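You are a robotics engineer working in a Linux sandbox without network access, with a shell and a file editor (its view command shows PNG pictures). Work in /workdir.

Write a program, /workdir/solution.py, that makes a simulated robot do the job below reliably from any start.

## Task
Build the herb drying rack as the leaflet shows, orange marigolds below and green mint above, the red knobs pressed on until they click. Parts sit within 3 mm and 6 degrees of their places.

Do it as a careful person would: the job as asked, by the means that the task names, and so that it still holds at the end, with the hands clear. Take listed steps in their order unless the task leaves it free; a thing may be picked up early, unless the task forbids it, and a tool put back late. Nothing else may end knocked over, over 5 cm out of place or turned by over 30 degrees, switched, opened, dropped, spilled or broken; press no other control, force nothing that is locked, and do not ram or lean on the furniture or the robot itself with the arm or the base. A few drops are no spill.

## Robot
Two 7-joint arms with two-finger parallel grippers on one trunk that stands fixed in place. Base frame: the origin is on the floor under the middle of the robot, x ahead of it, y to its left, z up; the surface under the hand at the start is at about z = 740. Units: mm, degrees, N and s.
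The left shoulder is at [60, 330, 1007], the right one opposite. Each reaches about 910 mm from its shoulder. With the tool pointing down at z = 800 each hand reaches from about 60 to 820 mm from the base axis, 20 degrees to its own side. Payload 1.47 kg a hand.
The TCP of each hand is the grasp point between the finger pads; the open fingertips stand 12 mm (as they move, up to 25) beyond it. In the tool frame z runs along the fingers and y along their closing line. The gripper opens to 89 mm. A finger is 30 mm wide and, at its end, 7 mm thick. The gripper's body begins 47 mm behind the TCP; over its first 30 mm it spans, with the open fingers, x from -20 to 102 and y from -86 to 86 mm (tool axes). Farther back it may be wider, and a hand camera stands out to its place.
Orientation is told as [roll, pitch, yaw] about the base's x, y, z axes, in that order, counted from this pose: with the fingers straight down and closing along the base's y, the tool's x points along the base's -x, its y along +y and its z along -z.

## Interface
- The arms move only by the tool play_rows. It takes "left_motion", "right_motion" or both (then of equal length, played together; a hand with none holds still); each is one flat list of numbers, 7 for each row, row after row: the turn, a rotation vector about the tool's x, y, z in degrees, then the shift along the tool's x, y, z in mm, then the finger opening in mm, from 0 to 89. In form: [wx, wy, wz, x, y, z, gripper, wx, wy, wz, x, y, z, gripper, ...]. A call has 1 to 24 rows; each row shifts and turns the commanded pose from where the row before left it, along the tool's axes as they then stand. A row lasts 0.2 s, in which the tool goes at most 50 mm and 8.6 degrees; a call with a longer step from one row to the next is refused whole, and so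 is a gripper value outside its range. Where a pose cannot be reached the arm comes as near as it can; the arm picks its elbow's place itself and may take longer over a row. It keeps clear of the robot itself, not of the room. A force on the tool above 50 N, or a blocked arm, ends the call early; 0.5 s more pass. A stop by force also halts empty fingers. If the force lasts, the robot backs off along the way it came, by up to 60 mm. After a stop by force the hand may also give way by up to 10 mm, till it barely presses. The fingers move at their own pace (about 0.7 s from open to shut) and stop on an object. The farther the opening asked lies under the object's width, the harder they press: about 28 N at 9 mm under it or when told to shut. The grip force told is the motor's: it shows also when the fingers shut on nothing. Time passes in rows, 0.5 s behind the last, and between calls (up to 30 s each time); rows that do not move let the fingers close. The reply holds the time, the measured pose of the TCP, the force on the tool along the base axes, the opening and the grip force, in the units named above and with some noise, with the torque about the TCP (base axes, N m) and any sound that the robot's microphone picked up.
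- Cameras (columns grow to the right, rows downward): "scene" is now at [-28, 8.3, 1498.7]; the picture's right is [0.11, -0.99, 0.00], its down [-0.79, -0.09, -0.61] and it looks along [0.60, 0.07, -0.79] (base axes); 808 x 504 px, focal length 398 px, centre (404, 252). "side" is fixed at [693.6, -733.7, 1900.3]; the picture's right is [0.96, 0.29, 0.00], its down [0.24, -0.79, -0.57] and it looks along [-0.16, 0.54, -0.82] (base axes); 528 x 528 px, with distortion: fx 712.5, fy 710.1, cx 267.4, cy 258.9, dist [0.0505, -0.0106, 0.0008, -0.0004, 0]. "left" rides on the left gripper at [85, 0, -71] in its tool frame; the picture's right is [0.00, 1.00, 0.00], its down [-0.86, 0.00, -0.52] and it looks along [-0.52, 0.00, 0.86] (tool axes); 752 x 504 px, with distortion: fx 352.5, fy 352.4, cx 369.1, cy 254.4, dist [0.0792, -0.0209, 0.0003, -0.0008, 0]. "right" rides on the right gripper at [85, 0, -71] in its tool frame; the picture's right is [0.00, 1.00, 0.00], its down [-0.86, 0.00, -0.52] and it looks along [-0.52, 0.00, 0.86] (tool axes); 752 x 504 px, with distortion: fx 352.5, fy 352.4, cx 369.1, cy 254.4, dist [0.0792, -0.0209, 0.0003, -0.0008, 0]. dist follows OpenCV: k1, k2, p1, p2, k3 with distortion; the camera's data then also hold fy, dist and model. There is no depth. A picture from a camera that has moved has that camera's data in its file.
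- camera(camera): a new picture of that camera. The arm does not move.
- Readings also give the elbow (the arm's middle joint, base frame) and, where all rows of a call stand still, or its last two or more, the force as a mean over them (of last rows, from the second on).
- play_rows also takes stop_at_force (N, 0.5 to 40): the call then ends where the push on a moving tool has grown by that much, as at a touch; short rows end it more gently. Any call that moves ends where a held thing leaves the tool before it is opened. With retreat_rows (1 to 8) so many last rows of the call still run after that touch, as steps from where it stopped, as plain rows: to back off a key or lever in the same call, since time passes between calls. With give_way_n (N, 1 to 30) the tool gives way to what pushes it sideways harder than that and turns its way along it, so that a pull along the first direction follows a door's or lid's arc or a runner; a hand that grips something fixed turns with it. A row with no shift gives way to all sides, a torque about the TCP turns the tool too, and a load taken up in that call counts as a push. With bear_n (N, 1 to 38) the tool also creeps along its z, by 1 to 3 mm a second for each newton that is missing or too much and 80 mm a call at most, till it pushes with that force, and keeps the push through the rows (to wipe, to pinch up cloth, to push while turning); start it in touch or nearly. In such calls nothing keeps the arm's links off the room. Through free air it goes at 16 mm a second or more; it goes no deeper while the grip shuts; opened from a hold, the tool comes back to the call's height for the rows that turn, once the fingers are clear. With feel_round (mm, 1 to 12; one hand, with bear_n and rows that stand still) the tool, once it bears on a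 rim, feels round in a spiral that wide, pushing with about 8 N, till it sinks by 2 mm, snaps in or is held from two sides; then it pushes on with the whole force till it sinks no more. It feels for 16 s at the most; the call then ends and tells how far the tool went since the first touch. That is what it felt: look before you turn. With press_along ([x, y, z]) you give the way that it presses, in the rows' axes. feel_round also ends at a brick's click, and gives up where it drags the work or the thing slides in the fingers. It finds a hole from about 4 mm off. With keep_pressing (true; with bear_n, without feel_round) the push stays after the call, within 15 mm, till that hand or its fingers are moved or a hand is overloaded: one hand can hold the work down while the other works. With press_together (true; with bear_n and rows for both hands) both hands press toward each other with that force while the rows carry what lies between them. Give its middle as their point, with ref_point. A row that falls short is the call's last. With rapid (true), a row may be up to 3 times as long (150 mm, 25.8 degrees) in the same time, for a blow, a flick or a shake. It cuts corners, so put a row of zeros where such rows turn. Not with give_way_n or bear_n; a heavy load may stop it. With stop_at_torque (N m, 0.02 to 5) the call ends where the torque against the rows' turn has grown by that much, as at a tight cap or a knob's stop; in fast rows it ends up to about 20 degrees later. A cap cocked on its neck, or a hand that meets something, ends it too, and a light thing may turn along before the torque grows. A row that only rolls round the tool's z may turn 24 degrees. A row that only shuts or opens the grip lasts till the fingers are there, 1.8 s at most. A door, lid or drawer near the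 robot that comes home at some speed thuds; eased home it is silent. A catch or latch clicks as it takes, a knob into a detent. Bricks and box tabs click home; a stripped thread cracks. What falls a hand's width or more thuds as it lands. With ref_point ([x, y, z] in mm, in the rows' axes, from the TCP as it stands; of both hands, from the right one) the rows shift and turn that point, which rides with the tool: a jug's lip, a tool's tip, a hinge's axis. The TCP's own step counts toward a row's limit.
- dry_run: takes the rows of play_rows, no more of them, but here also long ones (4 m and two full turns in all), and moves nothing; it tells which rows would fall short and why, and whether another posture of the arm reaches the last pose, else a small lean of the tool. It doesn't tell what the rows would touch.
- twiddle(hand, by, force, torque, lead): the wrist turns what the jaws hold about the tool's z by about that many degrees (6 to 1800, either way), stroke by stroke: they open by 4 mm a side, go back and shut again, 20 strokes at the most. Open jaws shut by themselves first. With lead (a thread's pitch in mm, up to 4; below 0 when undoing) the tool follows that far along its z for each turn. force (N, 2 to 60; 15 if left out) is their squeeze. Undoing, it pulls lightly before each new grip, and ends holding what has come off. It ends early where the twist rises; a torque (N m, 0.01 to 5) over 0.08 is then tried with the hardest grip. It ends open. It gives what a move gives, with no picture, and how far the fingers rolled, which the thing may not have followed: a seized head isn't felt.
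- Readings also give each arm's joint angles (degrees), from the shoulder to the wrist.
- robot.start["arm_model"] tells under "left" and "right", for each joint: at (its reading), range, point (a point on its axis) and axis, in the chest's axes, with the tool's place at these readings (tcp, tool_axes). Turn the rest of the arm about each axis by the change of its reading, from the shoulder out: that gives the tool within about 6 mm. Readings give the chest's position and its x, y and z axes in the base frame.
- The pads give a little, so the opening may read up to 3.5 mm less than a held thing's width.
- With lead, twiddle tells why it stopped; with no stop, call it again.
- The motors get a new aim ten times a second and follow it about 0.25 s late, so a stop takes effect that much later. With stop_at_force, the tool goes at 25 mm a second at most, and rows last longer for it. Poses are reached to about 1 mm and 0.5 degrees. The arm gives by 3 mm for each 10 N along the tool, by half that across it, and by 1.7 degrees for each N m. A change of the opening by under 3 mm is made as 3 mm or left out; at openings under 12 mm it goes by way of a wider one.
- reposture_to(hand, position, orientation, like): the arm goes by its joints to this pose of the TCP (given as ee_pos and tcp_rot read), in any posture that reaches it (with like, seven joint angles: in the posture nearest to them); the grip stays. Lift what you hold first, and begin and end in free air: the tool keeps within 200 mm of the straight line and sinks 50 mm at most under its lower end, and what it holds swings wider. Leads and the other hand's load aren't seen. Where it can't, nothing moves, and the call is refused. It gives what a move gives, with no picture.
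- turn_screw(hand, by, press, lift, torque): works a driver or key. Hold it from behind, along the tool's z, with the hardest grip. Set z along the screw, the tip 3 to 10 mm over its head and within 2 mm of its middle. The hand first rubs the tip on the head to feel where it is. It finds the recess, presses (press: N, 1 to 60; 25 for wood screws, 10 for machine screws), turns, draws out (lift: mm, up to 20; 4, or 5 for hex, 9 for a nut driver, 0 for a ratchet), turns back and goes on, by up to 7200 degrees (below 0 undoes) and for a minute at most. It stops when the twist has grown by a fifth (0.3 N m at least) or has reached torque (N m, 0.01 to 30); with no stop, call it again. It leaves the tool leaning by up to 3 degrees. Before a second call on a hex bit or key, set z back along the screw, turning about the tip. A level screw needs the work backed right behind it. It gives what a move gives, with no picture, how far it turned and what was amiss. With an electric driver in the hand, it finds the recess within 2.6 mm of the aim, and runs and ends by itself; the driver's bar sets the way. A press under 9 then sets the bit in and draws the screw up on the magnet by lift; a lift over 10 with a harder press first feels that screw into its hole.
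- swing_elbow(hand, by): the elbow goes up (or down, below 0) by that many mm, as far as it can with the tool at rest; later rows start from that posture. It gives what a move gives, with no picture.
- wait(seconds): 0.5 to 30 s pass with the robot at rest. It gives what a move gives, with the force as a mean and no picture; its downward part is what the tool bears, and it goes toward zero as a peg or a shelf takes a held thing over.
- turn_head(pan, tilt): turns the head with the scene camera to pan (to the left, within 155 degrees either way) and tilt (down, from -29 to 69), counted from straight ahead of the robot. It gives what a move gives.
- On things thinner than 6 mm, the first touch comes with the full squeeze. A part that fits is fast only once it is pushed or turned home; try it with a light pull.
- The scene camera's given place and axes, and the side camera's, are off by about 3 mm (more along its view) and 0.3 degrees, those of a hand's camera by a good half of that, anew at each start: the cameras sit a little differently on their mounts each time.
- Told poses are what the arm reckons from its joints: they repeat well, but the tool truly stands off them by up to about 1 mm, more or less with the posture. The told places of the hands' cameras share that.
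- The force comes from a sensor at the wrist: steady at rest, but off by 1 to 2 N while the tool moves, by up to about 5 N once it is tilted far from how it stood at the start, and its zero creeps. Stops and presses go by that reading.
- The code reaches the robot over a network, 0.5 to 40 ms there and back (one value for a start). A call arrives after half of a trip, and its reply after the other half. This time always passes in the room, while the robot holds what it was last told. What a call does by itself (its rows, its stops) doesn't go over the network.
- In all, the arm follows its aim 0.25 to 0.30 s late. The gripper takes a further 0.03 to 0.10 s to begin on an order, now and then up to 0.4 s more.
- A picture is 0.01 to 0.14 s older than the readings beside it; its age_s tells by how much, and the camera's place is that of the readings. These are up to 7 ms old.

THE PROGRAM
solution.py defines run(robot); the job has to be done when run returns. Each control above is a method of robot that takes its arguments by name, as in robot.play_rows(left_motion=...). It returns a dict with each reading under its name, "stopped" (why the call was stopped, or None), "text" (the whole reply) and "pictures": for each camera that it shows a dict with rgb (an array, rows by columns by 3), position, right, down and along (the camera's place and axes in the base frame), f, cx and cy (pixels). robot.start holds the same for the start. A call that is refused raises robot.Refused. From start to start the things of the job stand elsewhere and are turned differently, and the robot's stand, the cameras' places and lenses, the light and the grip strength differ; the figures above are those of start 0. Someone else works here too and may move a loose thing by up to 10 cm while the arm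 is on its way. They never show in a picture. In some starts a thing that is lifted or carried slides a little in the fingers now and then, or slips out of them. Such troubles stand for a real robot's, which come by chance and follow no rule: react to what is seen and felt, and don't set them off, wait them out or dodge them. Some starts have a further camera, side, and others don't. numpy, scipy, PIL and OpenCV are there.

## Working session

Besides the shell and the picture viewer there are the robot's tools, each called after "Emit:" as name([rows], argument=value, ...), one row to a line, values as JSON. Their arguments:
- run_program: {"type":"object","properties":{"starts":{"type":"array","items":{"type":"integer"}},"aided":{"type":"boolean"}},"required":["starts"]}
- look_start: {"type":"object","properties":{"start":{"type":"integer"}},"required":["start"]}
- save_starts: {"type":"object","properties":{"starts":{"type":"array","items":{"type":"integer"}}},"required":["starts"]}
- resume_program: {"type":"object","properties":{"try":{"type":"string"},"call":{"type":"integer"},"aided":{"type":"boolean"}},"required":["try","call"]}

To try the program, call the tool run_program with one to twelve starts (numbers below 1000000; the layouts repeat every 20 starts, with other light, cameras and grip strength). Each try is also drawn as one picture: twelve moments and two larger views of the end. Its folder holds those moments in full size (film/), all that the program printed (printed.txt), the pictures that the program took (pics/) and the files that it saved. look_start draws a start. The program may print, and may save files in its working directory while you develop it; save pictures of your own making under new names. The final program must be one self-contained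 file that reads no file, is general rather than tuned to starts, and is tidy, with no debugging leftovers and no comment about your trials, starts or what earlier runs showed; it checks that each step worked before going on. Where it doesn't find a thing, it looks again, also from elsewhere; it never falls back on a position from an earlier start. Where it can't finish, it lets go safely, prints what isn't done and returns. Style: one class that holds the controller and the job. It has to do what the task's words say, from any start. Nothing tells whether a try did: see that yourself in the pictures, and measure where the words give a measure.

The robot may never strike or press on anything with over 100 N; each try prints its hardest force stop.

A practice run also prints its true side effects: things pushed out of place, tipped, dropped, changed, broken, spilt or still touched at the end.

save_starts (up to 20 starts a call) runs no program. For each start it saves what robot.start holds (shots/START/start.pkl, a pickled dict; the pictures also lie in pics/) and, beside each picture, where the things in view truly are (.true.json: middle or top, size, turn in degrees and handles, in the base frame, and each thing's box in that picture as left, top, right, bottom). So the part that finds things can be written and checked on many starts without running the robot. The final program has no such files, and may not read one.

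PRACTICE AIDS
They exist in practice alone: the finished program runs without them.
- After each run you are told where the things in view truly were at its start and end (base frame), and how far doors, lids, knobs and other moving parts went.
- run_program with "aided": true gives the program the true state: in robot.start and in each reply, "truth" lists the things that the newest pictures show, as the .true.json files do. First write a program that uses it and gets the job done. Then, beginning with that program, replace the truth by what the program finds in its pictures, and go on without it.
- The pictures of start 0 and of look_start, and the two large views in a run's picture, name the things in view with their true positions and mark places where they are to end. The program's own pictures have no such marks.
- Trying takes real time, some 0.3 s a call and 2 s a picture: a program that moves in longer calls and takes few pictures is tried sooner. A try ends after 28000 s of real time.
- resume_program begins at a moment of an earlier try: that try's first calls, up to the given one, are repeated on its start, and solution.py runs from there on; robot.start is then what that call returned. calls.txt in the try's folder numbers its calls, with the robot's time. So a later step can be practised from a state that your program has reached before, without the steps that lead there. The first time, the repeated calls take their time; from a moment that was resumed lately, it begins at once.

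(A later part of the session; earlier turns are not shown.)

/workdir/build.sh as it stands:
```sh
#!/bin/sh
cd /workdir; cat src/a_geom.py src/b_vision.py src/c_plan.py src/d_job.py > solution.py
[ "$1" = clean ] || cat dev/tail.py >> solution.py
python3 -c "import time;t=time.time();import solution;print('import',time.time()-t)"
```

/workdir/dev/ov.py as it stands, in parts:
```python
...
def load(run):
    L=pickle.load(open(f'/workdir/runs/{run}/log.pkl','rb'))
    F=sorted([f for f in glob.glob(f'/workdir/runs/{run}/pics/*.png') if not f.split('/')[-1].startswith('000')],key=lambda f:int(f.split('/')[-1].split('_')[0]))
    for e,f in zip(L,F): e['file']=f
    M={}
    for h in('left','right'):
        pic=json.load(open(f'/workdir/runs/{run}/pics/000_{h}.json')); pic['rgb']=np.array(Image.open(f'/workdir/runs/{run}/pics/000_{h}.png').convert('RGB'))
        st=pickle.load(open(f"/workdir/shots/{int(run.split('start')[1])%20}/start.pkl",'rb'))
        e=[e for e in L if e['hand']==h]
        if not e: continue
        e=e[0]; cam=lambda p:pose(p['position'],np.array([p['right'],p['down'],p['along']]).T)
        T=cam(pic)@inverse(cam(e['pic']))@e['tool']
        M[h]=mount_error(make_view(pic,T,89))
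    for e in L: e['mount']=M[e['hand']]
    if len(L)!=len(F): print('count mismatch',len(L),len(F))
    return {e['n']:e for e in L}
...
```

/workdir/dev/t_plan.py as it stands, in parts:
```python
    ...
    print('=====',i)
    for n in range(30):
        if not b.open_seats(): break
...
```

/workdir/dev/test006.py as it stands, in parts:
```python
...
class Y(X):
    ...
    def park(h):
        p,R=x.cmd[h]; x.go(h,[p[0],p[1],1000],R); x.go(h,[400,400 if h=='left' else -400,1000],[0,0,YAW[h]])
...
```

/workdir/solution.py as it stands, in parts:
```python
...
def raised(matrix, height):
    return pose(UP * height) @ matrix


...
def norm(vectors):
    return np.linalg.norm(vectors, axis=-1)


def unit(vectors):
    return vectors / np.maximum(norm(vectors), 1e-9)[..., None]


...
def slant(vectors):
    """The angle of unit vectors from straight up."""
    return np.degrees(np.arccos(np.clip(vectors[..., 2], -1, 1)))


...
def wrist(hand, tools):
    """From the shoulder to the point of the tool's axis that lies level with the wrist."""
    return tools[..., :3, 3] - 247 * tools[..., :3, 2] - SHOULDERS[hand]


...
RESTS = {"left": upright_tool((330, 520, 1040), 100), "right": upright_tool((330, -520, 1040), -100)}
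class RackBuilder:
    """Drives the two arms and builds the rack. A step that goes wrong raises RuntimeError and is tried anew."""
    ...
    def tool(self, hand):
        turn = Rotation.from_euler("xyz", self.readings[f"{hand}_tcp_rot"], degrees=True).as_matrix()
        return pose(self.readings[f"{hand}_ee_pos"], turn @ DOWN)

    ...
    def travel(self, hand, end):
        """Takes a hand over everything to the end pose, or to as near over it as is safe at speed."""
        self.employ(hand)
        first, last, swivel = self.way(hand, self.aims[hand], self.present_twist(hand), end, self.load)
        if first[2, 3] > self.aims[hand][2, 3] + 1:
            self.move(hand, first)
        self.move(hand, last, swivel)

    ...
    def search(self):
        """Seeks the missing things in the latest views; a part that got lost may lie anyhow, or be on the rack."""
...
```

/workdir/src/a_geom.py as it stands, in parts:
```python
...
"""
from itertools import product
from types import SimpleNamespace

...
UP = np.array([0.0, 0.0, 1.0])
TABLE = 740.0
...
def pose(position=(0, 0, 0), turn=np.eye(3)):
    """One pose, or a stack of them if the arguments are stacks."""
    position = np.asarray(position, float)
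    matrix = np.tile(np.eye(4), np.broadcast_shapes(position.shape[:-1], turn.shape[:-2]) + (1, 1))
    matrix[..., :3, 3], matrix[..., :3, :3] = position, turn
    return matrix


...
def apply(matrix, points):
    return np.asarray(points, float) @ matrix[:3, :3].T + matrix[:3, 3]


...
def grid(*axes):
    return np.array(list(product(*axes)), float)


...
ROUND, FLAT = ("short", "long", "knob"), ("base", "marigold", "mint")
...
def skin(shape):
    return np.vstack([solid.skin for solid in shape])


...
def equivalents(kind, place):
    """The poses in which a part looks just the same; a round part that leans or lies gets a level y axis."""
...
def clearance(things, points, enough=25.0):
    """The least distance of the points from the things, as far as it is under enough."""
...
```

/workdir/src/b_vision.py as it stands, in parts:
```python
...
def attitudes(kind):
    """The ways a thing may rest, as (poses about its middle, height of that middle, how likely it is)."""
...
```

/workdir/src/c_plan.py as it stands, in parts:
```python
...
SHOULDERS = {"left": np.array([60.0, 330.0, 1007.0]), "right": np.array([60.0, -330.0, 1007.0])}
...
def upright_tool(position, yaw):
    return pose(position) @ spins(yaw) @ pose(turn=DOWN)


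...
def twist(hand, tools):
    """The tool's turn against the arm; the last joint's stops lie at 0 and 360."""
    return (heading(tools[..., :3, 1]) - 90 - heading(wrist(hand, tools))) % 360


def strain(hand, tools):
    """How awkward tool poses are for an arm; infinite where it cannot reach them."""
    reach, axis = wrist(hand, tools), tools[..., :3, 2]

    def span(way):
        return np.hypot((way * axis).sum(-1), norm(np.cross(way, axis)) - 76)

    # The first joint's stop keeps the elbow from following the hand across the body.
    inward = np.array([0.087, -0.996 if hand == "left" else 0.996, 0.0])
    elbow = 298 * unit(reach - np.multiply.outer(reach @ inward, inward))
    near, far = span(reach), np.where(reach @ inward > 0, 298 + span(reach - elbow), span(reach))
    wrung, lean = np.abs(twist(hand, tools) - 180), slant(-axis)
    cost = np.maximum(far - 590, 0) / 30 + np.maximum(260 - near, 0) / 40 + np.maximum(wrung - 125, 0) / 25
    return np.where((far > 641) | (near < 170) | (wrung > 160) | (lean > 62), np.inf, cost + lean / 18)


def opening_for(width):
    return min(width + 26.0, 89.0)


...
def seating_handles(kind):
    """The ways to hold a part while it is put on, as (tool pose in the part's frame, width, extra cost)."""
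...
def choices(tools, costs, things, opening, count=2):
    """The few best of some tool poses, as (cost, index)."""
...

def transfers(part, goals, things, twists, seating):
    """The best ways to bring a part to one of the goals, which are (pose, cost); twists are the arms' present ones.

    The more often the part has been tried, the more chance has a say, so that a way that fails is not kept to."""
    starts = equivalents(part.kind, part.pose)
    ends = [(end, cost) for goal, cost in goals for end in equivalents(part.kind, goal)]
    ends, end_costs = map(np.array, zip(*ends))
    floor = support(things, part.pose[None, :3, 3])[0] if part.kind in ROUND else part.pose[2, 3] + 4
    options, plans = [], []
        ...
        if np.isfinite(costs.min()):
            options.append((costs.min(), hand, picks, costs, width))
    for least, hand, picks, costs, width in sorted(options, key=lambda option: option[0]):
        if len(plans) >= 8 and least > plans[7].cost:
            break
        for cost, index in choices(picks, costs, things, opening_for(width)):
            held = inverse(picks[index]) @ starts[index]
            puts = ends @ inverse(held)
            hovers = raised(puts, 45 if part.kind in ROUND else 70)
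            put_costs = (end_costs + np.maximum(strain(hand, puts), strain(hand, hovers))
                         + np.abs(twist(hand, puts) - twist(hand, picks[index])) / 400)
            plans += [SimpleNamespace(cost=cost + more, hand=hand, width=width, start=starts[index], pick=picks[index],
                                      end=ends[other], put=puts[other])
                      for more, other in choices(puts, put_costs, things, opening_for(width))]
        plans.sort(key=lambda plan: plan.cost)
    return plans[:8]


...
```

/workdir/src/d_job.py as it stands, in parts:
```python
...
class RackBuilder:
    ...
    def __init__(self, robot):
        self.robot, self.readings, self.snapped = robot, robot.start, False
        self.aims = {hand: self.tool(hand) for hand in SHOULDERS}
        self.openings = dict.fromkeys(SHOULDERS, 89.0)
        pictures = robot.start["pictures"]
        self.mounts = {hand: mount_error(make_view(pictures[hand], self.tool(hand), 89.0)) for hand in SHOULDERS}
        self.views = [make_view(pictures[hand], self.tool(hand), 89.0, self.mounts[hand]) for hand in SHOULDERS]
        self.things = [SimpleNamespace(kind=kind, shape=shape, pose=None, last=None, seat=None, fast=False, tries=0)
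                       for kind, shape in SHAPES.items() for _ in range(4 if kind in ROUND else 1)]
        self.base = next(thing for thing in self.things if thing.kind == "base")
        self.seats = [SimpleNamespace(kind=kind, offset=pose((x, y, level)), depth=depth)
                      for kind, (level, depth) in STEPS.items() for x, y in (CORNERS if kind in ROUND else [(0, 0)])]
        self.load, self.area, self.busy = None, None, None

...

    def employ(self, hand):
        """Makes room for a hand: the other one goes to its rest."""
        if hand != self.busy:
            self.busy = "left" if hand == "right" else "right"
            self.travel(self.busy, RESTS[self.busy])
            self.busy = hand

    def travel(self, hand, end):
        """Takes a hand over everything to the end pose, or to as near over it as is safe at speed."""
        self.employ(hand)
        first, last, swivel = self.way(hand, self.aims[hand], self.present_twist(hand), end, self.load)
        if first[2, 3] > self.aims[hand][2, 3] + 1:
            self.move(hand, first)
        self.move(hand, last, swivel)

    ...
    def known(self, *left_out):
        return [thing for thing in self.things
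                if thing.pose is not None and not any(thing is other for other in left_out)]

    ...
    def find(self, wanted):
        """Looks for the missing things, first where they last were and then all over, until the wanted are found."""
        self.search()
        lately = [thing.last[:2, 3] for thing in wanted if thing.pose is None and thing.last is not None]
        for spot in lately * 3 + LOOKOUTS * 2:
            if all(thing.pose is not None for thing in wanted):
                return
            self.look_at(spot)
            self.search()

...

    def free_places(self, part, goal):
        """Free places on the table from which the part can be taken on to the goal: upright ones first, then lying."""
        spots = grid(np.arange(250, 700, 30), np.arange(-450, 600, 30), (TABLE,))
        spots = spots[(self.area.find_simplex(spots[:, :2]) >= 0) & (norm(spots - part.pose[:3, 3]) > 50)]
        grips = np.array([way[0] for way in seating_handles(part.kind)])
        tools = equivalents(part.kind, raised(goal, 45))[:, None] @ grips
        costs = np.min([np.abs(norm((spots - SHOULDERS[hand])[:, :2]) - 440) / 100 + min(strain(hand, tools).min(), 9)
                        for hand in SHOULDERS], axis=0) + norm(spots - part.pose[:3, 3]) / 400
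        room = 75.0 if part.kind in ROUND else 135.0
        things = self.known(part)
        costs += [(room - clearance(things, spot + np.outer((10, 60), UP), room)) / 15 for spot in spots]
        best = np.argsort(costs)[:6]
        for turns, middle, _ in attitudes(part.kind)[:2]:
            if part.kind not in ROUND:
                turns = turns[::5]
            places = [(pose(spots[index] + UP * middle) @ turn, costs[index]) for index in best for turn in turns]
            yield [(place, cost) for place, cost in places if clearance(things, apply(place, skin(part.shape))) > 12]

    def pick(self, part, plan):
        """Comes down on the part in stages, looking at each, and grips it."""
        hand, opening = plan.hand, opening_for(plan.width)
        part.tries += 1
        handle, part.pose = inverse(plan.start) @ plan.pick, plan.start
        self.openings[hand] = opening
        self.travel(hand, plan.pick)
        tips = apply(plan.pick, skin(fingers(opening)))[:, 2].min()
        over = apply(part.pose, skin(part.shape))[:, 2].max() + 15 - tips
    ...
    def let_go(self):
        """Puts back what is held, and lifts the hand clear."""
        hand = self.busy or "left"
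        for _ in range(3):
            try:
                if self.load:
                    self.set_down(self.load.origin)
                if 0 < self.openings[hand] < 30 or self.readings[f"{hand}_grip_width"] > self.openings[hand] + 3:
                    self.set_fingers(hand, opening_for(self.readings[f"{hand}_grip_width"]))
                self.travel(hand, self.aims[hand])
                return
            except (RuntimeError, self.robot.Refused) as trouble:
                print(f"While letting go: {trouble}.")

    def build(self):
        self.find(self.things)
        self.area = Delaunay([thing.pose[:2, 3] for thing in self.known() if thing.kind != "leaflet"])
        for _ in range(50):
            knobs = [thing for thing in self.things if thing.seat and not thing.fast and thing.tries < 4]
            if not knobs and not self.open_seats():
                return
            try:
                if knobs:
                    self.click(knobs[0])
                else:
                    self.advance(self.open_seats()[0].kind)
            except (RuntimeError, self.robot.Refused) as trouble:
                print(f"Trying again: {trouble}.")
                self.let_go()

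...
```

```bash
cd /workdir && grep -c "\] dry " runs/0{09,10}_start*/printed.txt; python3 - <<'E'
import pickle,glob
from solution import *
for run in sorted(glob.glob('runs/0[01][09]_start*')):
    L=pickle.load(open(run+'/log.pkl','rb')); out=[]
    for e in L:
        hand,tools=e['hand'],e['tool']
        reach, axis = wrist(hand, tools), tools[..., :3, 2]
        span=lambda way:np.hypot((way * axis).sum(-1), norm(np.cross(way, axis)) - 76)
        inward = np.array([0.087, -0.996 if hand == "left" else 0.996, 0.0])
        elbow = 298 * unit(reach - np.multiply.outer(reach @ inward, inward))
        far=np.where(reach @ inward > 0, 298 + span(reach - elbow), span(reach))
        if far>635: out.append((e['n'],hand[0],int(far),int(span(reach))))
    print(run,out[:14])
E
```

```text
runs/009_start0/printed.txt:11
runs/009_start1/printed.txt:4
runs/010_start1/printed.txt:3
runs/010_start10/printed.txt:0
runs/010_start12/printed.txt:0
runs/010_start2/printed.txt:0
runs/010_start3/printed.txt:0
runs/010_start6/printed.txt:8
runs/009_start0 [(16, 'l', 678, 599), (17, 'l', 673, 589), (18, 'l', 643, 605), (20, 'l', 645, 609), (60, 'r', 729, 624), (61, 'r', 721, 614), (62, 'r', 735, 636), (63, 'l', 699, 509), (64, 'l', 696, 495), (65, 'l', 660, 625), (66, 'l', 649, 613), (67, 'l', 667, 634), (68, 'l', 790, 599), (69, 'l', 788, 593)]
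runs/009_start1 [(2, 'r', 660, 471), (3, 'r', 657, 455), (4, 'r', 641, 496), (5, 'r', 638, 492), (6, 'r', 643, 507), (7, 'r', 678, 602), (8, 'r', 671, 594), (9, 'r', 738, 552), (10, 'r', 737, 548), (11, 'r', 738, 559)]
runs/010_start1 [(2, 'r', 643, 425), (3, 'r', 646, 410), (4, 'r', 737, 552), (5, 'r', 737, 546), (6, 'r', 740, 560), (7, 'r', 676, 601), (8, 'r', 669, 591), (9, 'r', 635, 492), (10, 'r', 637, 491), (11, 'r', 642, 506), (32, 'l', 670, 481), (33, 'l', 669, 469), (47, 'l', 839, 623), (48, 'l', 832, 597)]
runs/010_start10 [(4, 'r', 665, 519), (5, 'r', 660, 512), (6, 'r', 664, 524), (12, 'l', 813, 579), (13, 'l', 813, 564), (15, 'l', 812, 577), (16, 'l', 809, 563), (41, 'r', 673, 540), (42, 'r', 666, 525), (43, 'r', 676, 551), (49, 'l', 802, 607), (50, 'l', 798, 583), (51, 'l', 798, 574), (60, 'l', 740, 636)]
runs/010_start12 [(2, 'l', 652, 466), (3, 'l', 647, 448), (4, 'l', 659, 503), (5, 'l', 657, 499), (6, 'l', 652, 499), (7, 'l', 646, 489), (8, 'l', 649, 502), (14, 'r', 753, 495), (15, 'r', 757, 482), (19, 'r', 884, 626), (20, 'r', 886, 612), (21, 'r', 706, 540), (22, 'r', 706, 535), (23, 'r', 709, 547)]
runs/010_start2 [(16, 'l', 638, 541), (19, 'r', 869, 621), (20, 'r', 866, 604), (21, 'r', 715, 513), (22, 'r', 711, 498), (23, 'r', 712, 513), (30, 'l', 688, 555), (31, 'l', 682, 543), (32, 'l', 653, 564), (33, 'l', 644, 552), (34, 'l', 658, 575), (35, 'l', 711, 530), (36, 'l', 711, 519), (37, 'l', 709, 508)]
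runs/010_start3 [(3, 'r', 669, 506), (4, 'l', 675, 443), (5, 'l', 682, 428), (14, 'r', 792, 554), (15, 'r', 796, 542), (16, 'r', 653, 546), (17, 'r', 645, 535), (18, 'r', 653, 550), (19, 'r', 677, 556), (20, 'r', 663, 588)]
runs/010_start6 [(6, 'l', 645, 477), (7, 'l', 639, 458), (16, 'l', 690, 539), (17, 'l', 685, 527), (18, 'l', 655, 571), (19, 'l', 650, 564), (20, 'l', 657, 575), (77, 'r', 694, 585), (78, 'r', 685, 571), (79, 'r', 696, 593), (80, 'l', 680, 484), (81, 'l', 680, 470), (82, 'l', 684, 506), (83, 'l', 681, 485)]
```

```bash
cd /workdir && grep -h "\] dry \|PLAN" runs/009_start0/printed.txt | cut -c1-200 | head -30; grep -h -A1 "\] dry " runs/010_start1/printed.txt | cut -c1-200;  sed -n 47,52p runs/010_start6/printed.txt | cut -c1-170; grep PLAN runs/010_start6/printed.txt | head -12 | cut -c1-170
```

```text
[0s r17 p0] PLAN short [423.5 201.7 740. ] seat left cost 0.2 to [512.4 226.6 762. ] twist 64>57 lean 0>0 w21
[30s r59 p5] PLAN short [438.6 301.5 740. ] seat left cost 0.0 to [613.4 282.2 762. ] twist 64>65 lean 0>0 w21
[51s r102 p10] PLAN short [416.9 124.1 740. ] seat left cost 0.1 to [600.8  70.7 762. ] twist 90>86 lean 0>0 w21
[73s r149 p15] PLAN short [638.8   7.5 740. ] seat left cost 0.6 to [701.2 126.  762. ] twist 119>122 lean 0>0 w21
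[98s r196 p20] PLAN marigold [723.6 425.7 740. ] seat left cost 0.5 to [608.3 175.5 812. ] twist 243>225 lean 0>0 w14
[115s r224 p24] PLAN marigold [723.9 426.2 740. ] seat left cost 0.4 to [608.3 175.5 812. ] twist 243>225 lean 0>0 w14
[129s r250 p28] PLAN marigold [723.2 427.2 740. ] seat left cost 0.3 to [608.3 175.5 812. ] twist 243>225 lean 0>0 w14
[144s r276 p32] PLAN marigold [724.  426.1 740. ] seat left cost 0.4 to [608.3 175.5 812. ] twist 243>225 lean 0>0 w14
[159s r300 p36] PLAN marigold [723.5 426.8 740. ] seat left cost 0.3 to [608.3 175.5 812. ] twist 243>225 lean 0>0 w14
[174s r326 p40] PLAN marigold [724.  427.3 740. ] seat left cost 0.4 to [608.3 175.5 812. ] twist 243>225 lean 0>0 w14
[203s r397 p46] PLAN long [545.5 419.7 740. ] seat left cost 0.1 to [619.2 284.1 828. ] twist 200>199 lean 0>0 w21
[224s r443 p51] PLAN long [493.  420.9 740. ] seat left cost 0.0 to [517.7 226.  828. ] twist 198>192 lean 0>0 w21
[246s r495 p57] dry left hand would fall short: row 5, 6, 7, 8, 9, 10 (row 5: the arm would meet the other arm; short by 19.0 mm and 2.0 degrees; another posture of the arm reaches the last pose)
[246s r497 p57] dry left hand would fall short: row 5, 6, 7, 8, 9, 10 (row 5: the arm would meet the other arm; short by 19.0 mm and 2.0 degrees; another posture of the arm reaches the last pose)
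[246s r500 p57] dry left hand would fall short: row 5, 6, 7, 8, 9, 10 (row 5: the arm would meet the other arm; short by 19.0 mm and 2.0 degrees; another posture of the arm reaches the last pose)
[246s r503 p57] dry left hand would fall short: row 5, 6, 7, 8, 9, 10 (row 5: the arm would meet the other arm; short by 19.0 mm and 2.0 degrees; another posture of the arm reaches the last pose)
[246s r506 p57] dry left hand would fall short: row 5, 6, 7, 8, 9, 10, 11 (row 5: the arm would meet the other arm; short by 18.0 mm and 2.0 degrees; another posture of the arm reaches the last pose)
[246s r508 p57] dry left hand would fall short: row 5, 6, 7, 8, 9, 10, 11 (row 5: the arm would meet the other arm; short by 18.0 mm and 2.0 degrees; another posture of the arm reaches the last pose)
[246s r511 p57] dry left hand would fall short: row 5, 6, 7, 8, 9, 10, 11, 12 (row 5: the arm would meet the other arm; short by 39.0 mm and 4.0 degrees; another posture of the arm reaches the last po
[246s r514 p57] dry left hand would fall short: row 5, 6, 7, 8, 9, 10, 11 (row 5: the arm would meet the other arm; short by 39.0 mm and 4.0 degrees; another posture of the arm reaches the last pose)
[246s r514 p57] PLAN long [ 414.8 -115.3  740. ] seat None
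[252s r518 p57] PLAN long [ 553.4 -348.9  740. ] seat right cost 1.3 to [604.3  71.6 828. ] twist 302>293 lean 0>0 w21
[279s r583 p62] PLAN long [ 414.8 -115.3  740. ] seat left cost 1.1 to [701.1 129.4 828. ] twist 66>62 lean 0>0 w21
[309s r652 p67] dry left hand would fall short: row 9 (row 9: the arm is stretched; short by 16.0 mm and 0.0 degrees; another posture of the arm reaches the last pose)
[309s r655 p67] dry left hand would fall short: row 9 (row 9: the arm is stretched; short by 16.0 mm and 0.0 degrees; another posture of the arm reaches the last pose)
[309s r660 p67] dry left hand would fall short: row 9, 10, 11, 12 (row 9: the arm is stretched; short by 16.0 mm and 0.0 degrees; another posture of the arm reaches the last pose)
[309s r662 p67] PLAN mint [ 594.1 -171.7  740. ] seat left cost 3.6 to [606.7 176.2 898. ] twist 65>56 lean 30>30 w14
[340s r737 p73] PLAN knob [347.8 149.3 740. ] seat left cost 0.7 to [512.  224.8 914. ] twist 62>58 lean 0>0 w24
[377s r821 p79] PLAN knob [412.6 -22.6 740. ] seat left cost 0.7 to [599.1  71.2 914. ] twist 60>55 lean 0>0 w24
[412s r901 p85] PLAN knob [406.8  81.4 740. ] seat left cost 0.7 to [613.3 282.3 914. ] twist 66>65 lean 0>0 w24
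[556s r1113 p92] dry right hand would fall short: row 6, 7, 8 (row 6: the arm would meet the robot's body; short by 25.0 mm and 7.0 degrees; no clear posture reaches the last pose from here; it does w
[557s r1117 p92] dry left hand would fall short: row 7, 8 (row 7: the arm would meet the other arm; short by 53.0 mm and 8.0 degrees; no clear posture reaches the last pose from here)
[557s r1119 p92] dry left hand would fall short: row 7, 8 (row 7: the arm would meet the other arm; short by 135.0 mm and 16.0 degrees; no clear posture reaches the last pose from here)
[561s r1125 p93] look_at (330, -270) right [ 104.5 -187.9 1060. ]
[75s r164 p15] dry left hand would fall short: row 7, 8, 9, 10 (row 7: joint 1 at its end (1 is at the shoulder); short by 10.0 mm and 1.0 degrees; another posture of the
[75s r165 p15] dry left hand would fall short: row 7, 8, 9, 10 (row 7: joint 1 at its end (1 is at the shoulder); short by 10.0 mm and 1.0 degrees; another posture of the
[75s r167 p15] dry left hand would fall short: row 7, 8, 9, 10 (row 7: joint 1 at its end (1 is at the shoulder); short by 10.0 mm and 1.0 degrees; another posture of the
[75s r169 p15] dry left hand would fall short: row 7, 8, 9, 10 (row 7: joint 1 at its end (1 is at the shoulder); short by 10.0 mm and 1.0 degrees; another posture of the
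[75s r170 p15] PLAN short [561.8 -70.2 740. ] seat left cost 1.7 to [675.6  49.9 762. ] twist 59>59 lean 15>15 w21
[80s r175 p16]   measure short True [0.97] [561.2 -67.5 740. ] sl0.0 yaw15.0 ERR[ 1.2 -0.5  0.5] tt0
[11s r24 p0] PLAN short [453.1 309.1 740. ] seat left cost 0.1 to [560.4 225.7 762. ] twist 63>57 lean 0>0 w21
[31s r67 p5] PLAN short [429.3 -60.  740. ] seat left cost 0.1 to [561.6  49.9 762. ] twist 77>74 lean 0>0 w21
[54s r117 p10] PLAN short [497.3 136.4 740. ] seat left cost 0.1 to [677.6 227.  762. ] twist 54>55 lean 0>0 w21
[75s r170 p15] PLAN short [561.8 -70.2 740. ] seat left cost 1.7 to [675.6  49.9 762. ] twist 59>59 lean 15>15 w21
[102s r220 p20] PLAN marigold [826.6 453.7 740. ] seat None
[102s r223 p20] PLAN marigold [826.6 453.7 740. ] relay left cost 9.5 to [460. 330. 740.] twist 87>162 lean 0>0 w10
[118s r249 p24] PLAN marigold [825.  456.9 740. ] seat None
[118s r253 p24] PLAN marigold [825.  456.9 740. ] relay left cost 9.5 to [460. 330. 740.] twist 87>162 lean 0>0 w10
[133s r277 p28] PLAN marigold [826.2 455.2 740. ] seat None
[133s r281 p28] PLAN marigold [826.2 455.2 740. ] relay left cost 9.5 to [460. 330. 740.] twist 87>162 lean 0>0 w10
[160s r336 p33] PLAN marigold [460.2 329.5 740. ] seat left cost 0.2 to [619.2 139.6 812. ] twist 150>198 lean 0>0 w14
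[173s r360 p37] PLAN marigold [460.9 329.8 740. ] seat left cost 0.1 to [619.2 139.6 812. ] twist 150>198 lean 0>0 w14
```

```bash
cd /workdir && python3 - <<'E'
p='src/c_plan.py'; s=open(p).read()
a=s.index('def strain('); b=s.index('def opening_for(')
s=s[:a]+'''def strain(hand, tools):
    """How awkward tool poses are for an arm; infinite where it cannot reach them."""
    reach, axis = wrist(hand, tools), tools[..., :3, 2]
    stretch = np.hypot((reach * axis).sum(-1), norm(np.cross(reach, axis)) - 76)
    wrung, lean = np.abs(twist(hand, tools) - 180), slant(-axis)
    cost = np.maximum(stretch - 590, 0) / 30 + np.maximum(260 - stretch, 0) / 40 + np.maximum(wrung - 125, 0) / 25
    return np.where((stretch > 641) | (stretch < 170) | (wrung > 160) | (lean > 62), np.inf, cost + lean / 18)


'''+s[b:]
open(p,'w').write(s)
E
./build.sh clean; cat >> solution.py <<'E'

def run(robot):
    b=RackBuilder(robot); b.search()
    def show(tag,h): print(tag,h,b.readings[h+'_ee_pos'],b.readings[h+'_joint angles'],b.readings[h+'_elbow'],b.readings['time_s'])
    def tour(h,sg):
        for p,tw in (((450,300*sg,1000),60),((430,-60*sg,1000),70),((560,50*sg,1000),70),((670,230*sg,1000),55),((560,-70*sg,1000),60),((670,50*sg,1000),60),((300,200*sg,1000),180),((280,450*sg,1000),180),((670,50*sg,1000),180)):
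            T=upright_tool(p,np.arange(0,360,5)); T=T[np.abs(twist(h,T)-tw).argmin()]
            try: b.travel(h,T)
            except RuntimeError as e: print('  ',e)
            show('at',h)
    for h,sg in (('left',1),):
        show('start',h); tour(h,sg)
        b.travel(h,raised(RESTS[h],40)); show('rest',h)
        j=b.readings[h+'_joint angles']
        like=[-30*sg if h=='left' else -30,10,0,110,0,60,j[6]]
        try:
            b.readings=robot.reposture_to(hand=h,position=b.readings[h+'_ee_pos'],orientation=b.readings[h+'_tcp_rot'],like=like); print(b.readings['text'][:400])
        except robot.Refused as e: print('refused',e)
        b.aims[h]=b.tool(h); show('repost',h); tour(h,sg)
        b.travel(h,RESTS[h]); show('rest',h)
    show('other','right')
E
```

```text
import 0.43169665336608887
```

Emit:
run_program(starts=[6,5], aided=true)

```text
start 6: the program ran to its end; ended at 75 s after 23 calls; force stops 0; side effects: none; picture: runs/011_start6/film.png
truly, at the start (base frame, mm): drying rack base middle [620.0, 140.0, 758.0], turned -90.0 degrees; marigold screen middle [826.0, 460.0, 753.0], turned -174.0 degrees; mint screen middle [699.0, -167.0, 753.0], turned 92.0 degrees; short post middle [453.0, 310.0, 780.0], turned 139.0 degrees; long post middle [628.0, 405.0, 789.0], turned -62.0 degrees; short post middle [429.0, -56.0, 780.0], turned -97.0 degrees; long post middle [391.0, -102.0, 789.0], turned -58.0 degrees; short post middle [497.0, 139.0, 780.0], turned 134.0 degrees; long post middle [504.0, 465.0, 789.0], turned -106.0 degrees; short post middle [560.0, -67.0, 780.0], turned -3.0 degrees; long post middle [530.0, -208.0, 789.0], turned -86.0 degrees; post knob middle [466.0, 76.0, 754.0], turned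 76.0 degrees; post knob middle [681.0, -17.0, 754.0], turned 175.0 degrees; post knob middle [622.0, 328.0, 754.0], turned -15.0 degrees; post knob middle [420.0, -155.0, 754.0], turned 54.0 degrees
truly, at the end (base frame, mm): drying rack base middle [620.0, 140.0, 758.0], turned -90.0 degrees; marigold screen middle [826.0, 460.0, 753.0], turned -174.0 degrees; mint screen middle [699.0, -167.0, 753.0], turned 92.0 degrees; short post middle [453.0, 310.0, 780.0], turned 139.0 degrees; long post middle [628.0, 405.0, 789.0], turned -62.0 degrees; short post middle [429.0, -56.0, 780.0], turned -97.0 degrees; long post middle [391.0, -102.0, 789.0], turned -58.0 degrees; short post middle [497.0, 139.0, 780.0], turned 134.0 degrees; long post middle [504.0, 465.0, 789.0], turned -106.0 degrees; short post middle [560.0, -67.0, 780.0], turned -3.0 degrees; long post middle [530.0, -208.0, 789.0], turned -86.0 degrees; post knob middle [466.0, 76.0, 754.0], turned 76.0 degrees; post knob middle [681.0, -17.0, 754.0], turned 175.0 degrees; post knob middle [622.0, 328.0, 754.0], turned -15.0 degrees; post knob middle [420.0, -155.0, 754.0], turned 54.0 degrees; lavender basket middle [524.0, -675.0, 763.0], turned -90.0 degrees
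at left [560.1, 49.7, 1000.1] [71.1, 29.3, -55.5, 85.4, 24.3, 78.4, -125.9] [155.9, 184.0, 1248.0] 20.3
at left [669.4, 229.0, 1000.4] [42.6, 40.1, -54.0, 69.6, 31.4, 85.1, -141.9] [244.8, 217.8, 1211.0] 22.8
at left [560.8, -69.3, 1000.3] [63.2, 42.6, -44.8, 60.4, 28.5, 86.7, -134.3] [194.9, 144.8, 1197.1] 25.8
at left [670.0, 48.7, 1001.9] [38.9, 53.3, -41.1, 38.2, 32.2, 95.3, -130.2] [283.0, 193.9, 1150.1] 27.2
at left [300.3, 201.7, 999.2] [146.4, 61.4, -138.7, 143.9, 35.7, 90.1, -40.6] [-118.8, 168.9, 1181.9] 30.8
at left [280.4, 451.0, 999.8] [113.2, 53.2, -152.8, 148.0, 21.5, 82.7, -22.7] [1.1, 130.9, 1220.0] 33.8
at left [669.8, 51.0, 998.2] [41.7, 55.4, -50.8, 38.7, 39.9, 96.9, -12.4] [281.1, 187.7, 1146.0] 37.5
rest left [329.6, 520.0, 1079.2] [112.4, 32.1, -156.3, 124.9, 12.5, 85.3, -128.3] [36.0, 216.0, 1281.2] 41.2
time_s: 45.3
left_ee_pos: [329.6, 519.5, 1078.9]
left_tcp_rot: [0.2, 0.6, 99.8]
left_ft_force: [0.1, -0.1, 0.3]
left_ft_torque: [0.01, 0.02, 0.0]
left_grip_width: 88.9
left_grasp_force: 0.0
left_joint angles: [-35.1, -28.5, -0.3, 125.2, 0.3, 83.7, -115.5]
left_elbow: [-16.9, 276.0, 1289.0]
right_ee_pos: [329.8, -520.1, 1040.3]
right_tcp_rot: [-0.1, 0.1, -100.0]
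right_ft_force: [0.1, 0.0, -0.3]
rig
repost left [329.6, 519.5, 1078.9] [-35.1, -28.5, -0.3, 125.2, 0.3, 83.7, -115.5] [-16.9, 276.0, 1289.0] 45.3
at left [450.2, 299.4, 1000.0] [-15.0, -16.8, 17.5, 127.8, 5.3, 68.7, -125.3] [29.0, 305.1, 1302.1] 49.6
at left [430.1, -61.5, 998.7] [8.2, 16.6, 44.4, 95.9, -12.3, 72.7, -99.8] [173.1, 277.0, 1277.1] 52.0
at left [559.6, 49.2, 1000.1] [0.6, 22.7, 36.0, 86.4, -13.6, 75.2, -102.3] [212.0, 298.0, 1260.9] 53.5
at left [669.7, 229.2, 1000.0] [-9.9, 32.2, 28.7, 71.1, -15.0, 80.1, -117.7] [257.1, 338.9, 1230.0] 55.4
at left [561.0, -69.8, 999.3] [19.0, 40.7, 35.3, 59.6, -22.3, 86.0, -111.0] [262.0, 228.9, 1201.0] 58.3
at left [669.8, 49.0, 998.1] [14.2, 51.4, 28.8, 38.8, -22.1, 93.4, -113.1] [304.0, 242.0, 1154.0] 60.5
at left [300.0, 200.2, 999.7] [-5.2, -46.9, 25.5, 146.0, 18.4, 78.3, -20.9] [-119.0, 290.9, 1242.1] 64.1
at left [279.9, 450.3, 1000.1] [-37.6, -46.8, 6.4, 149.1, 5.1, 77.7, -4.3] [-76.9, 216.9, 1246.0] 66.4
at left [670.4, 51.7, 1000.3] [12.1, 51.6, 33.9, 39.5, -26.2, 93.8, 8.0] [305.1, 247.0, 1155.1] 70.7
rest left [331.1, 520.5, 1040.7] [-43.7, -29.2, 6.8, 131.9, 3.4, 77.0, -118.3] [-6.0, 258.0, 1288.0] 74.9
other right [330.0, -520.1, 1040.0] [5.1, -35.0, -30.7, 131.4, -17.2, 80.2, -97.9] [-68.0, -367.9, 1273.0] 74.9

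start 5: the program ran to its end; ended at 73 s after 26 calls; force stops 0; side effects: none; picture: runs/011_start5/film.png
truly, at the start (base frame, mm): drying rack base middle [567.0, 183.0, 758.0], turned -74.0 degrees; marigold screen middle [549.0, 472.0, 753.0], turned -99.0 degrees; mint screen middle [623.0, -203.0, 753.0], turned -164.0 degrees; short post middle [408.0, 75.0, 780.0], turned -155.0 degrees; long post middle [381.0, 467.0, 789.0], turned -66.0 degrees; short post middle [336.0, -21.0, 780.0], turned 56.0 degrees; long post middle [416.0, -172.0, 789.0], turned -71.0 degrees; short post middle [325.0, 364.0, 780.0], turned 28.0 degrees; long post middle [379.0, 544.0, 789.0], turned -78.0 degrees; short post middle [414.0, -84.0, 780.0], turned -173.0 degrees; long post middle [456.0, -276.0, 789.0], turned -89.0 degrees; post knob middle [288.0, 98.0, 754.0], turned 173.0 degrees; post knob middle [406.0, 363.0, 754.0], turned -103.0 degrees; post knob middle [435.0, 187.0, 754.0], turned 1.0 degrees; post knob middle [332.0, 264.0, 754.0], turned -89.0 degrees; leaflet middle [825.0, 225.0, 873.0], turned -88.0 degrees
truly, at the end (base frame, mm): drying rack base middle [567.0, 183.0, 758.0], turned -74.0 degrees; marigold screen middle [549.0, 472.0, 753.0], turned -99.0 degrees; mint screen middle [623.0, -203.0, 753.0], turned -164.0 degrees; short post middle [408.0, 75.0, 780.0], turned -155.0 degrees; long post middle [381.0, 467.0, 789.0], turned -66.0 degrees; short post middle [336.0, -21.0, 780.0], turned 56.0 degrees; long post middle [416.0, -172.0, 789.0], turned -71.0 degrees; short post middle [325.0, 364.0, 780.0], turned 28.0 degrees; long post middle [379.0, 544.0, 789.0], turned -78.0 degrees; short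 post middle [414.0, -84.0, 780.0], turned -173.0 degrees; long post middle [456.0, -276.0, 789.0], turned -89.0 degrees; post knob middle [288.0, 98.0, 754.0], turned 173.0 degrees; post knob middle [406.0, 363.0, 754.0], turned -103.0 degrees; post knob middle [435.0, 187.0, 754.0], turned 1.0 degrees; post knob middle [332.0, 264.0, 754.0], turned -89.0 degrees; lavender basket middle [424.0, -675.0, 763.0], turned -90.0 degrees
left [670.2, 229.6, 1000.4] [155.7, -40.8, -124.5, 69.3, -32.7, 85.5, -108.7] [272.9, 379.0, 1209.1] 21.4
   the left hand does not get to where it should
at left [574.7, -26.4, 999.9] [175.0, -60.7, -92.0, 64.7, -62.7, 100.0, -94.5] [319.9, 300.0, 1149.1] 25.3
   the left hand does not get to where it should
at left [620.0, 11.8, 1000.2] [175.7, -64.0, -90.4, 55.8, -67.7, 103.6, -96.5] [327.1, 296.9, 1134.9] 29.3
at left [299.0, 199.7, 998.6] [93.9, -65.0, -42.5, 143.9, -38.3, 92.4, 40.5] [112.0, 576.2, 1166.0] 33.1
at left [278.2, 449.9, 999.0] [52.7, -82.8, -42.8, 143.8, -45.2, 109.2, 57.9] [-85.0, 579.0, 1081.9] 35.3
at left [670.6, 48.6, 1000.6] [29.5, 50.0, -12.8, 38.2, 9.8, 92.5, -3.3] [290.1, 214.1, 1156.0] 39.6
rest left [331.7, 520.2, 1079.9] [19.0, -39.1, -37.1, 123.9, -22.6, 89.2, -91.1] [-74.0, 409.0, 1261.0] 43.9
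time_s: 46.5
left_ee_pos: [331.2, 520.7, 1079.9]
left_tcp_rot: [0.2, -0.2, 99.9]
left_ft_force: [-0.4, 0.5, 0.6]
left_ft_torque: [-0.07, -0.05, 0.0]
left_grip_width: 88.8
left_grasp_force: 0.0
left_joint angles: [-31.1, -28.5, -2.9, 125.1, -1.6, 83.5, -113.6]
left_elbow: [-21.2, 284.0, 1289.9]
right_ee_pos: [330.0, -520.3, 1040.2]
right_tcp_rot: [0.0, 0.0, -100.0]
right_ft_force: [-0.1, -0.1, 0.2]
repost left [331.2, 520.7, 1079.9] [-31.1, -28.5, -2.9, 125.1, -1.6, 83.5, -113.6] [-21.2, 284.0, 1289.9] 46.5
at left [450.9, 299.2, 999.7] [-9.4, -16.4, 12.7, 127.9, 3.5, 68.2, -123.6] [29.2, 312.9, 1303.1] 48.5
at left [431.7, -61.2, 1000.5] [13.0, 15.3, 38.3, 95.8, -9.9, 72.4, -101.7] [167.0, 272.0, 1279.1] 50.9
at left [559.3, 50.8, 1000.2] [4.6, 21.2, 30.3, 87.0, -10.6, 74.4, -103.9] [205.9, 292.0, 1264.1] 52.5
at left [669.2, 230.5, 1000.9] [-6.7, 31.0, 23.2, 71.5, -11.6, 79.5, -119.5] [253.0, 332.2, 1232.9] 54.3
at left [560.6, -69.0, 998.7] [20.7, 39.3, 31.1, 60.8, -19.3, 84.6, -112.2] [255.9, 227.1, 1205.0] 57.3
at left [669.8, 49.9, 999.9] [15.1, 50.0, 25.0, 40.2, -18.9, 92.3, -114.1] [301.1, 242.0, 1159.0] 59.5
at left [299.5, 199.4, 998.8] [-1.5, -45.8, 23.1, 146.2, 16.4, 77.3, -18.3] [-115.9, 305.1, 1246.1] 63.1
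at left [279.3, 450.7, 998.7] [-33.0, -46.6, 2.9, 149.4, 2.5, 77.2, -1.3] [-87.0, 232.0, 1245.9] 65.3
at left [670.0, 49.6, 999.5] [13.6, 51.8, 30.9, 38.4, -23.9, 93.9, 7.6] [303.8, 243.0, 1153.0] 68.8
rest left [330.8, 520.5, 1039.9] [-37.2, -29.3, 1.7, 132.4, 0.8, 76.6, -115.9] [-17.0, 270.0, 1288.0] 73.1
other right [330.0, -520.3, 1040.1] [12.2, -37.9, -35.4, 131.2, -21.0, 81.7, -94.0] [-75.9, -391.0, 1265.0] 73.1
```

```bash
cd /workdir && python3 - <<'E'
import json,glob,collections,pickle
D=collections.defaultdict(set)
for f in glob.glob('shots/*/pics/*.true.json'):
    for t in json.load(open(f))['things']:
        if t['name'] not in('drying rack base','marigold screen','mint screen','short post','long post','post knob'): D[t['name']].add((int(f.split('/')[1]),*t['centre'],*t['size']))
for f in glob.glob('runs/*/log.pkl'):
    for e in pickle.load(open(f,'rb')):
        for t in e['truth']:
            if t['name'] not in('drying rack base','marigold screen','mint screen','short post','long post','post knob','leaflet'): D[t['name']].add((int(f.split('/')[1].split('start')[1]),*t['centre'],*t['size']))
for k,v in D.items(): print(k,sorted(v))
E
```

```text
Traceback (most recent call last):
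  File "<stdin>", line 8, in <module>
TypeError: tuple indices must be integers or slices, not str
```

View /workdir/runs/011_start5/film.png

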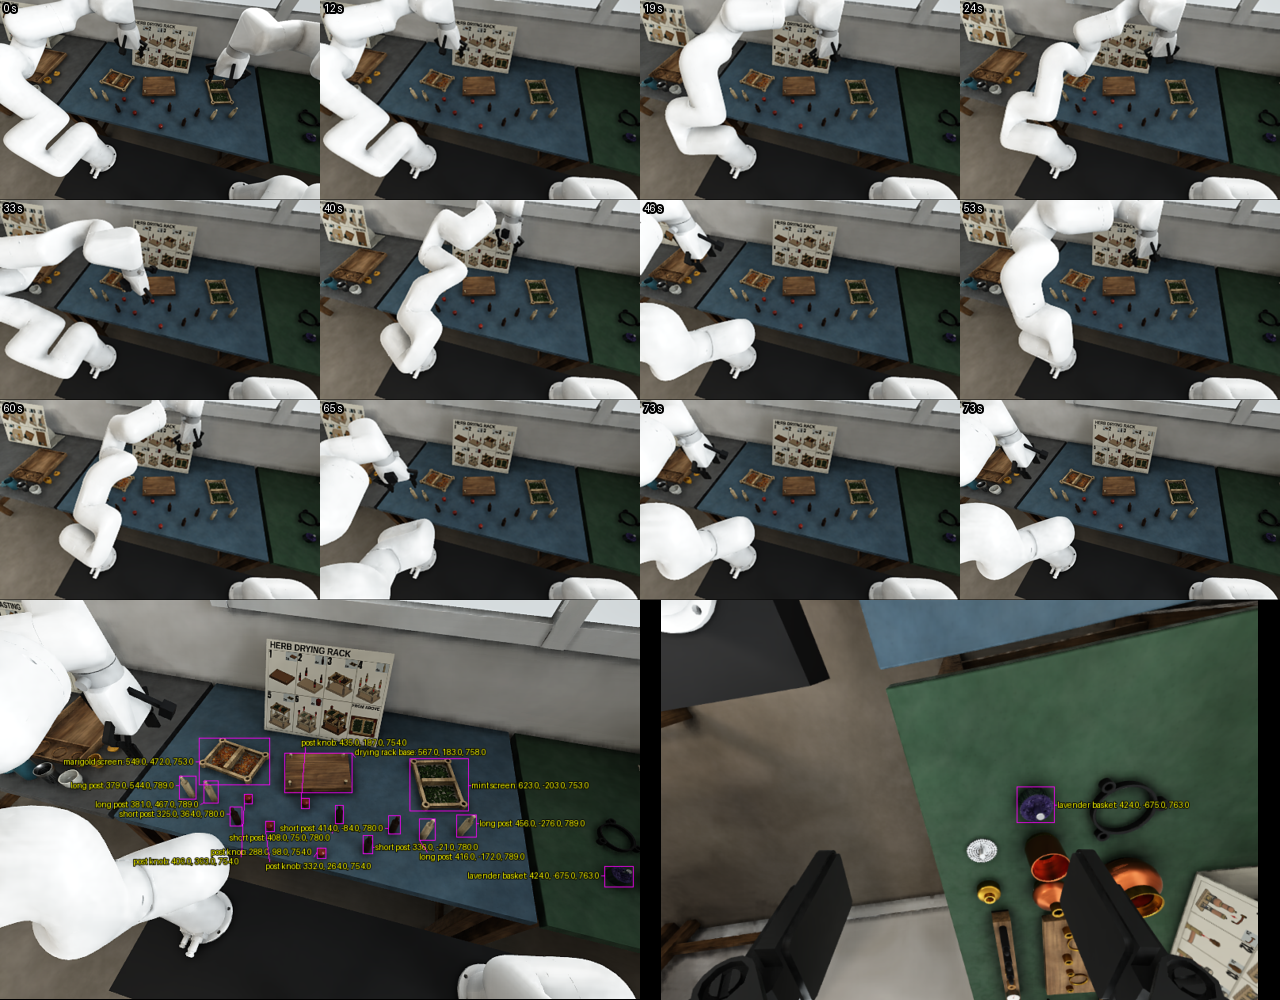

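```bash
cd /workdir && python3 - <<'E'
p='src/d_job.py'; s=open(p).read()
def rep(a,b,cnt=1):
    global s
    assert s.count(a)>=1,a
    s=s.replace(a,b)
def between(a,b,new):
    global s
    i=s.index(a); j=s.index(b,i); s=s[:i]+new+s[j:]
between('''    def employ(self''','''    def travel(self''','''    def park(self, hand):
        """Takes a hand to its rest, where the arm gets the posture that keeps its joints farthest from their stops."""
        self.busy = hand
        self.travel(hand, RESTS[hand])
        joints = self.readings[f"{hand}_joint angles"]
        if abs(joints[2]) > 25:
            with suppress(self.robot.Refused):
                self.readings = self.robot.reposture_to(hand=hand, position=self.readings[f"{hand}_ee_pos"],
                                                        orientation=self.readings[f"{hand}_tcp_rot"],
                                                        like=[-35, -28, 0, 125, 0, 84, joints[6]])
                self.aims[hand] = self.tool(hand)

    def employ(self, hand):
        """Makes room for a hand: the other one goes to its rest."""
        if hand != self.busy:
            self.park(self.busy)
            self.busy = hand

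''')
rep('''        self.find(self.things)
''','''        self.search()
        self.park("right")
        self.park("left")
        self.find(self.things)
''')
rep('''            try:
                if knobs:''','''            try:
                if abs(self.readings[f"{self.busy}_joint angles"][0]) > 100:
                    self.park(self.busy)
                if knobs:''')
rep("self.load, self.area, self.busy = None, None, None",'self.load, self.area, self.busy = None, None, "left"')
rep('''        hand = self.busy or "left"
''','''        hand = self.busy
''')
between('''    def free_places(self''','''    def pick(self''','''    def free_places(self, part, goal):
        """Free places on the table from which the part can be taken on to the goal, as lists of (pose, cost).

        The upright ones come first; a part that lies and cannot be stood up may then be laid elsewhere."""
        things, shape = self.known(part), skin(part.shape)
        spots = grid(np.arange(250, 700, 30), np.arange(-450, 600, 30), (TABLE,))
        spots = spots[(self.area.find_simplex(spots[:, :2]) >= 0) & (norm(spots - part.pose[:3, 3]) > 50)]
        least, room = (25.0, 80.0) if part.kind in ROUND else (75.0, 135.0)
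        rooms = np.array([clearance(things, spot + np.outer((10, 60), UP), room) for spot in spots])
        spots, rooms = spots[rooms > least], rooms[rooms > least]
        costs = (room - rooms) / 15 + norm(spots - part.pose[:3, 3]) / 400
        for turns, middle, _ in attitudes(part.kind)[:1 if slant(part.pose[:3, 2]) < 10 else 2]:
            places = pose(spots + UP * middle)[:, None] @ turns[::3]
            if slant(turns[0, :3, 2]) < 10:
                totals = costs[:, None] + onward(part.kind, places, goal, things)
            else:
                reach = np.min([np.abs(norm((spots - at)[:, :2]) - 440) for at in SHOULDERS.values()], axis=0)
                totals = np.broadcast_to((costs + reach / 50)[:, None], places.shape[:2])
            best = sorted(zip(places.reshape(-1, 4, 4), totals.ravel()), key=lambda entry: entry[1])[:400]
            yield [(place, cost) for place, cost in best
                   if np.isfinite(cost) and clearance(things, apply(place, shape)) > 12]

''')
open(p,'w').write(s)

p='src/c_plan.py'; s=open(p).read()
rep('''def transfers(''','''def lowering_strain(hand, kind, tools):
    """The strain on the last stretch of the way down to these tool poses."""
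    return np.maximum(strain(hand, tools), strain(hand, raised(tools, 45 if kind in ROUND else 70)))


def onward(kind, places, goal, things):
    """How awkward it is to take a part from each of these free places and put it on at the goal."""
    costs, starts = np.full(places.shape[:-2], np.inf), places[..., None, :, :] @ equivalents(kind, np.eye(4))
    for hand, (handle, width, cost) in product(SHOULDERS, seating_handles(kind)):
        puts = equivalents(kind, goal) @ handle
        for last, _ in choices(puts, lowering_strain(hand, kind, puts), things, opening_for(width), 1):
            costs = np.minimum(costs, cost + last + strain(hand, raised(starts @ handle, 50)).min(-1))
    return costs


def transfers(''')
rep('''            hovers = raised(puts, 45 if part.kind in ROUND else 70)
            put_costs = (end_costs + np.maximum(strain(hand, puts), strain(hand, hovers))
''','''            put_costs = (end_costs + lowering_strain(hand, part.kind, puts)
''')
open(p,'w').write(s)
p='src/a_geom.py'; s=open(p).read()
rep("from itertools import product\n","from contextlib import suppress\nfrom itertools import product\n")
open(p,'w').write(s)
E
./build.sh; sed -i 's/range(30)/range(20)/' dev/t_plan.py; (python3 dev/t_plan.py 0 1 2 3 4 5 6 7 8 9 > /tmp/p1.txt 2>&1 &  python3 dev/t_plan.py 10 11 12 13 14 15 16 17 18 19 > /tmp/p2.txt 2>&1; wait); cat /tmp/p1.txt /tmp/p2.txt | grep -v "found\|missing" | grep "=====\|FAIL\|relay\|None\|Error\|line \|cost [3-9]" | cut -c1-150
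```

```text
import 0.7436833381652832
===== 0
[0s r19 p0] PLAN mint [ 596. -170.  740.] seat left cost 3.2 to [609. 178. 898.] twist 61>51 lean 15>15 w14
===== 1
===== 2
===== 3
===== 4
===== 5
[0s r172 p0] PLAN mint [ 623. -203.  740.] seat right cost 4.1 to [567. 183. 898.] twist 267>328 lean 15>15 w14
===== 6
[0s r197 p0] PLAN marigold [826. 460. 740.] seat None
[0s r198 p0] PLAN marigold [826. 460. 740.] relay left cost 9.1 to [460. 330. 740.] twist 86>156 lean 0>0 w10
[0s r200 p0] PLAN mint [ 699. -167.  740.] seat right cost 6.4 to [620. 140. 898.] twist 165>132 lean 30>30 w14
[0s r213 p0] PLAN knob [681. -17. 740.] seat right cost 4.0 to [678.  52. 914.] twist 211>178 lean 15>15 w24
===== 7
[0s r243 p0] PLAN knob [304. 350. 740.] seat left cost 3.1 to [641.2 193.2 914. ] twist 183>107 lean 15>15 w24
===== 8
===== 9
===== 10
[0s r24 p0] PLAN knob [480.  14. 740.] seat left cost 3.3 to [611.9  73.5 914. ] twist 114>67 lean 15>15 w24
===== 11
===== 12
===== 13
===== 14
===== 15
===== 16
===== 17
===== 18
[0s r270 p0] PLAN knob [643. 123. 740.] seat left cost 3.7 to [686.9  41.3 914. ] twist 50>171 lean 15>15 w24
===== 19
[0s r295 p0] PLAN knob [517. 154. 740.] seat left cost 4.4 to [643.4 -54.6 914. ] twist 264>54 lean 15>15 w24
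```

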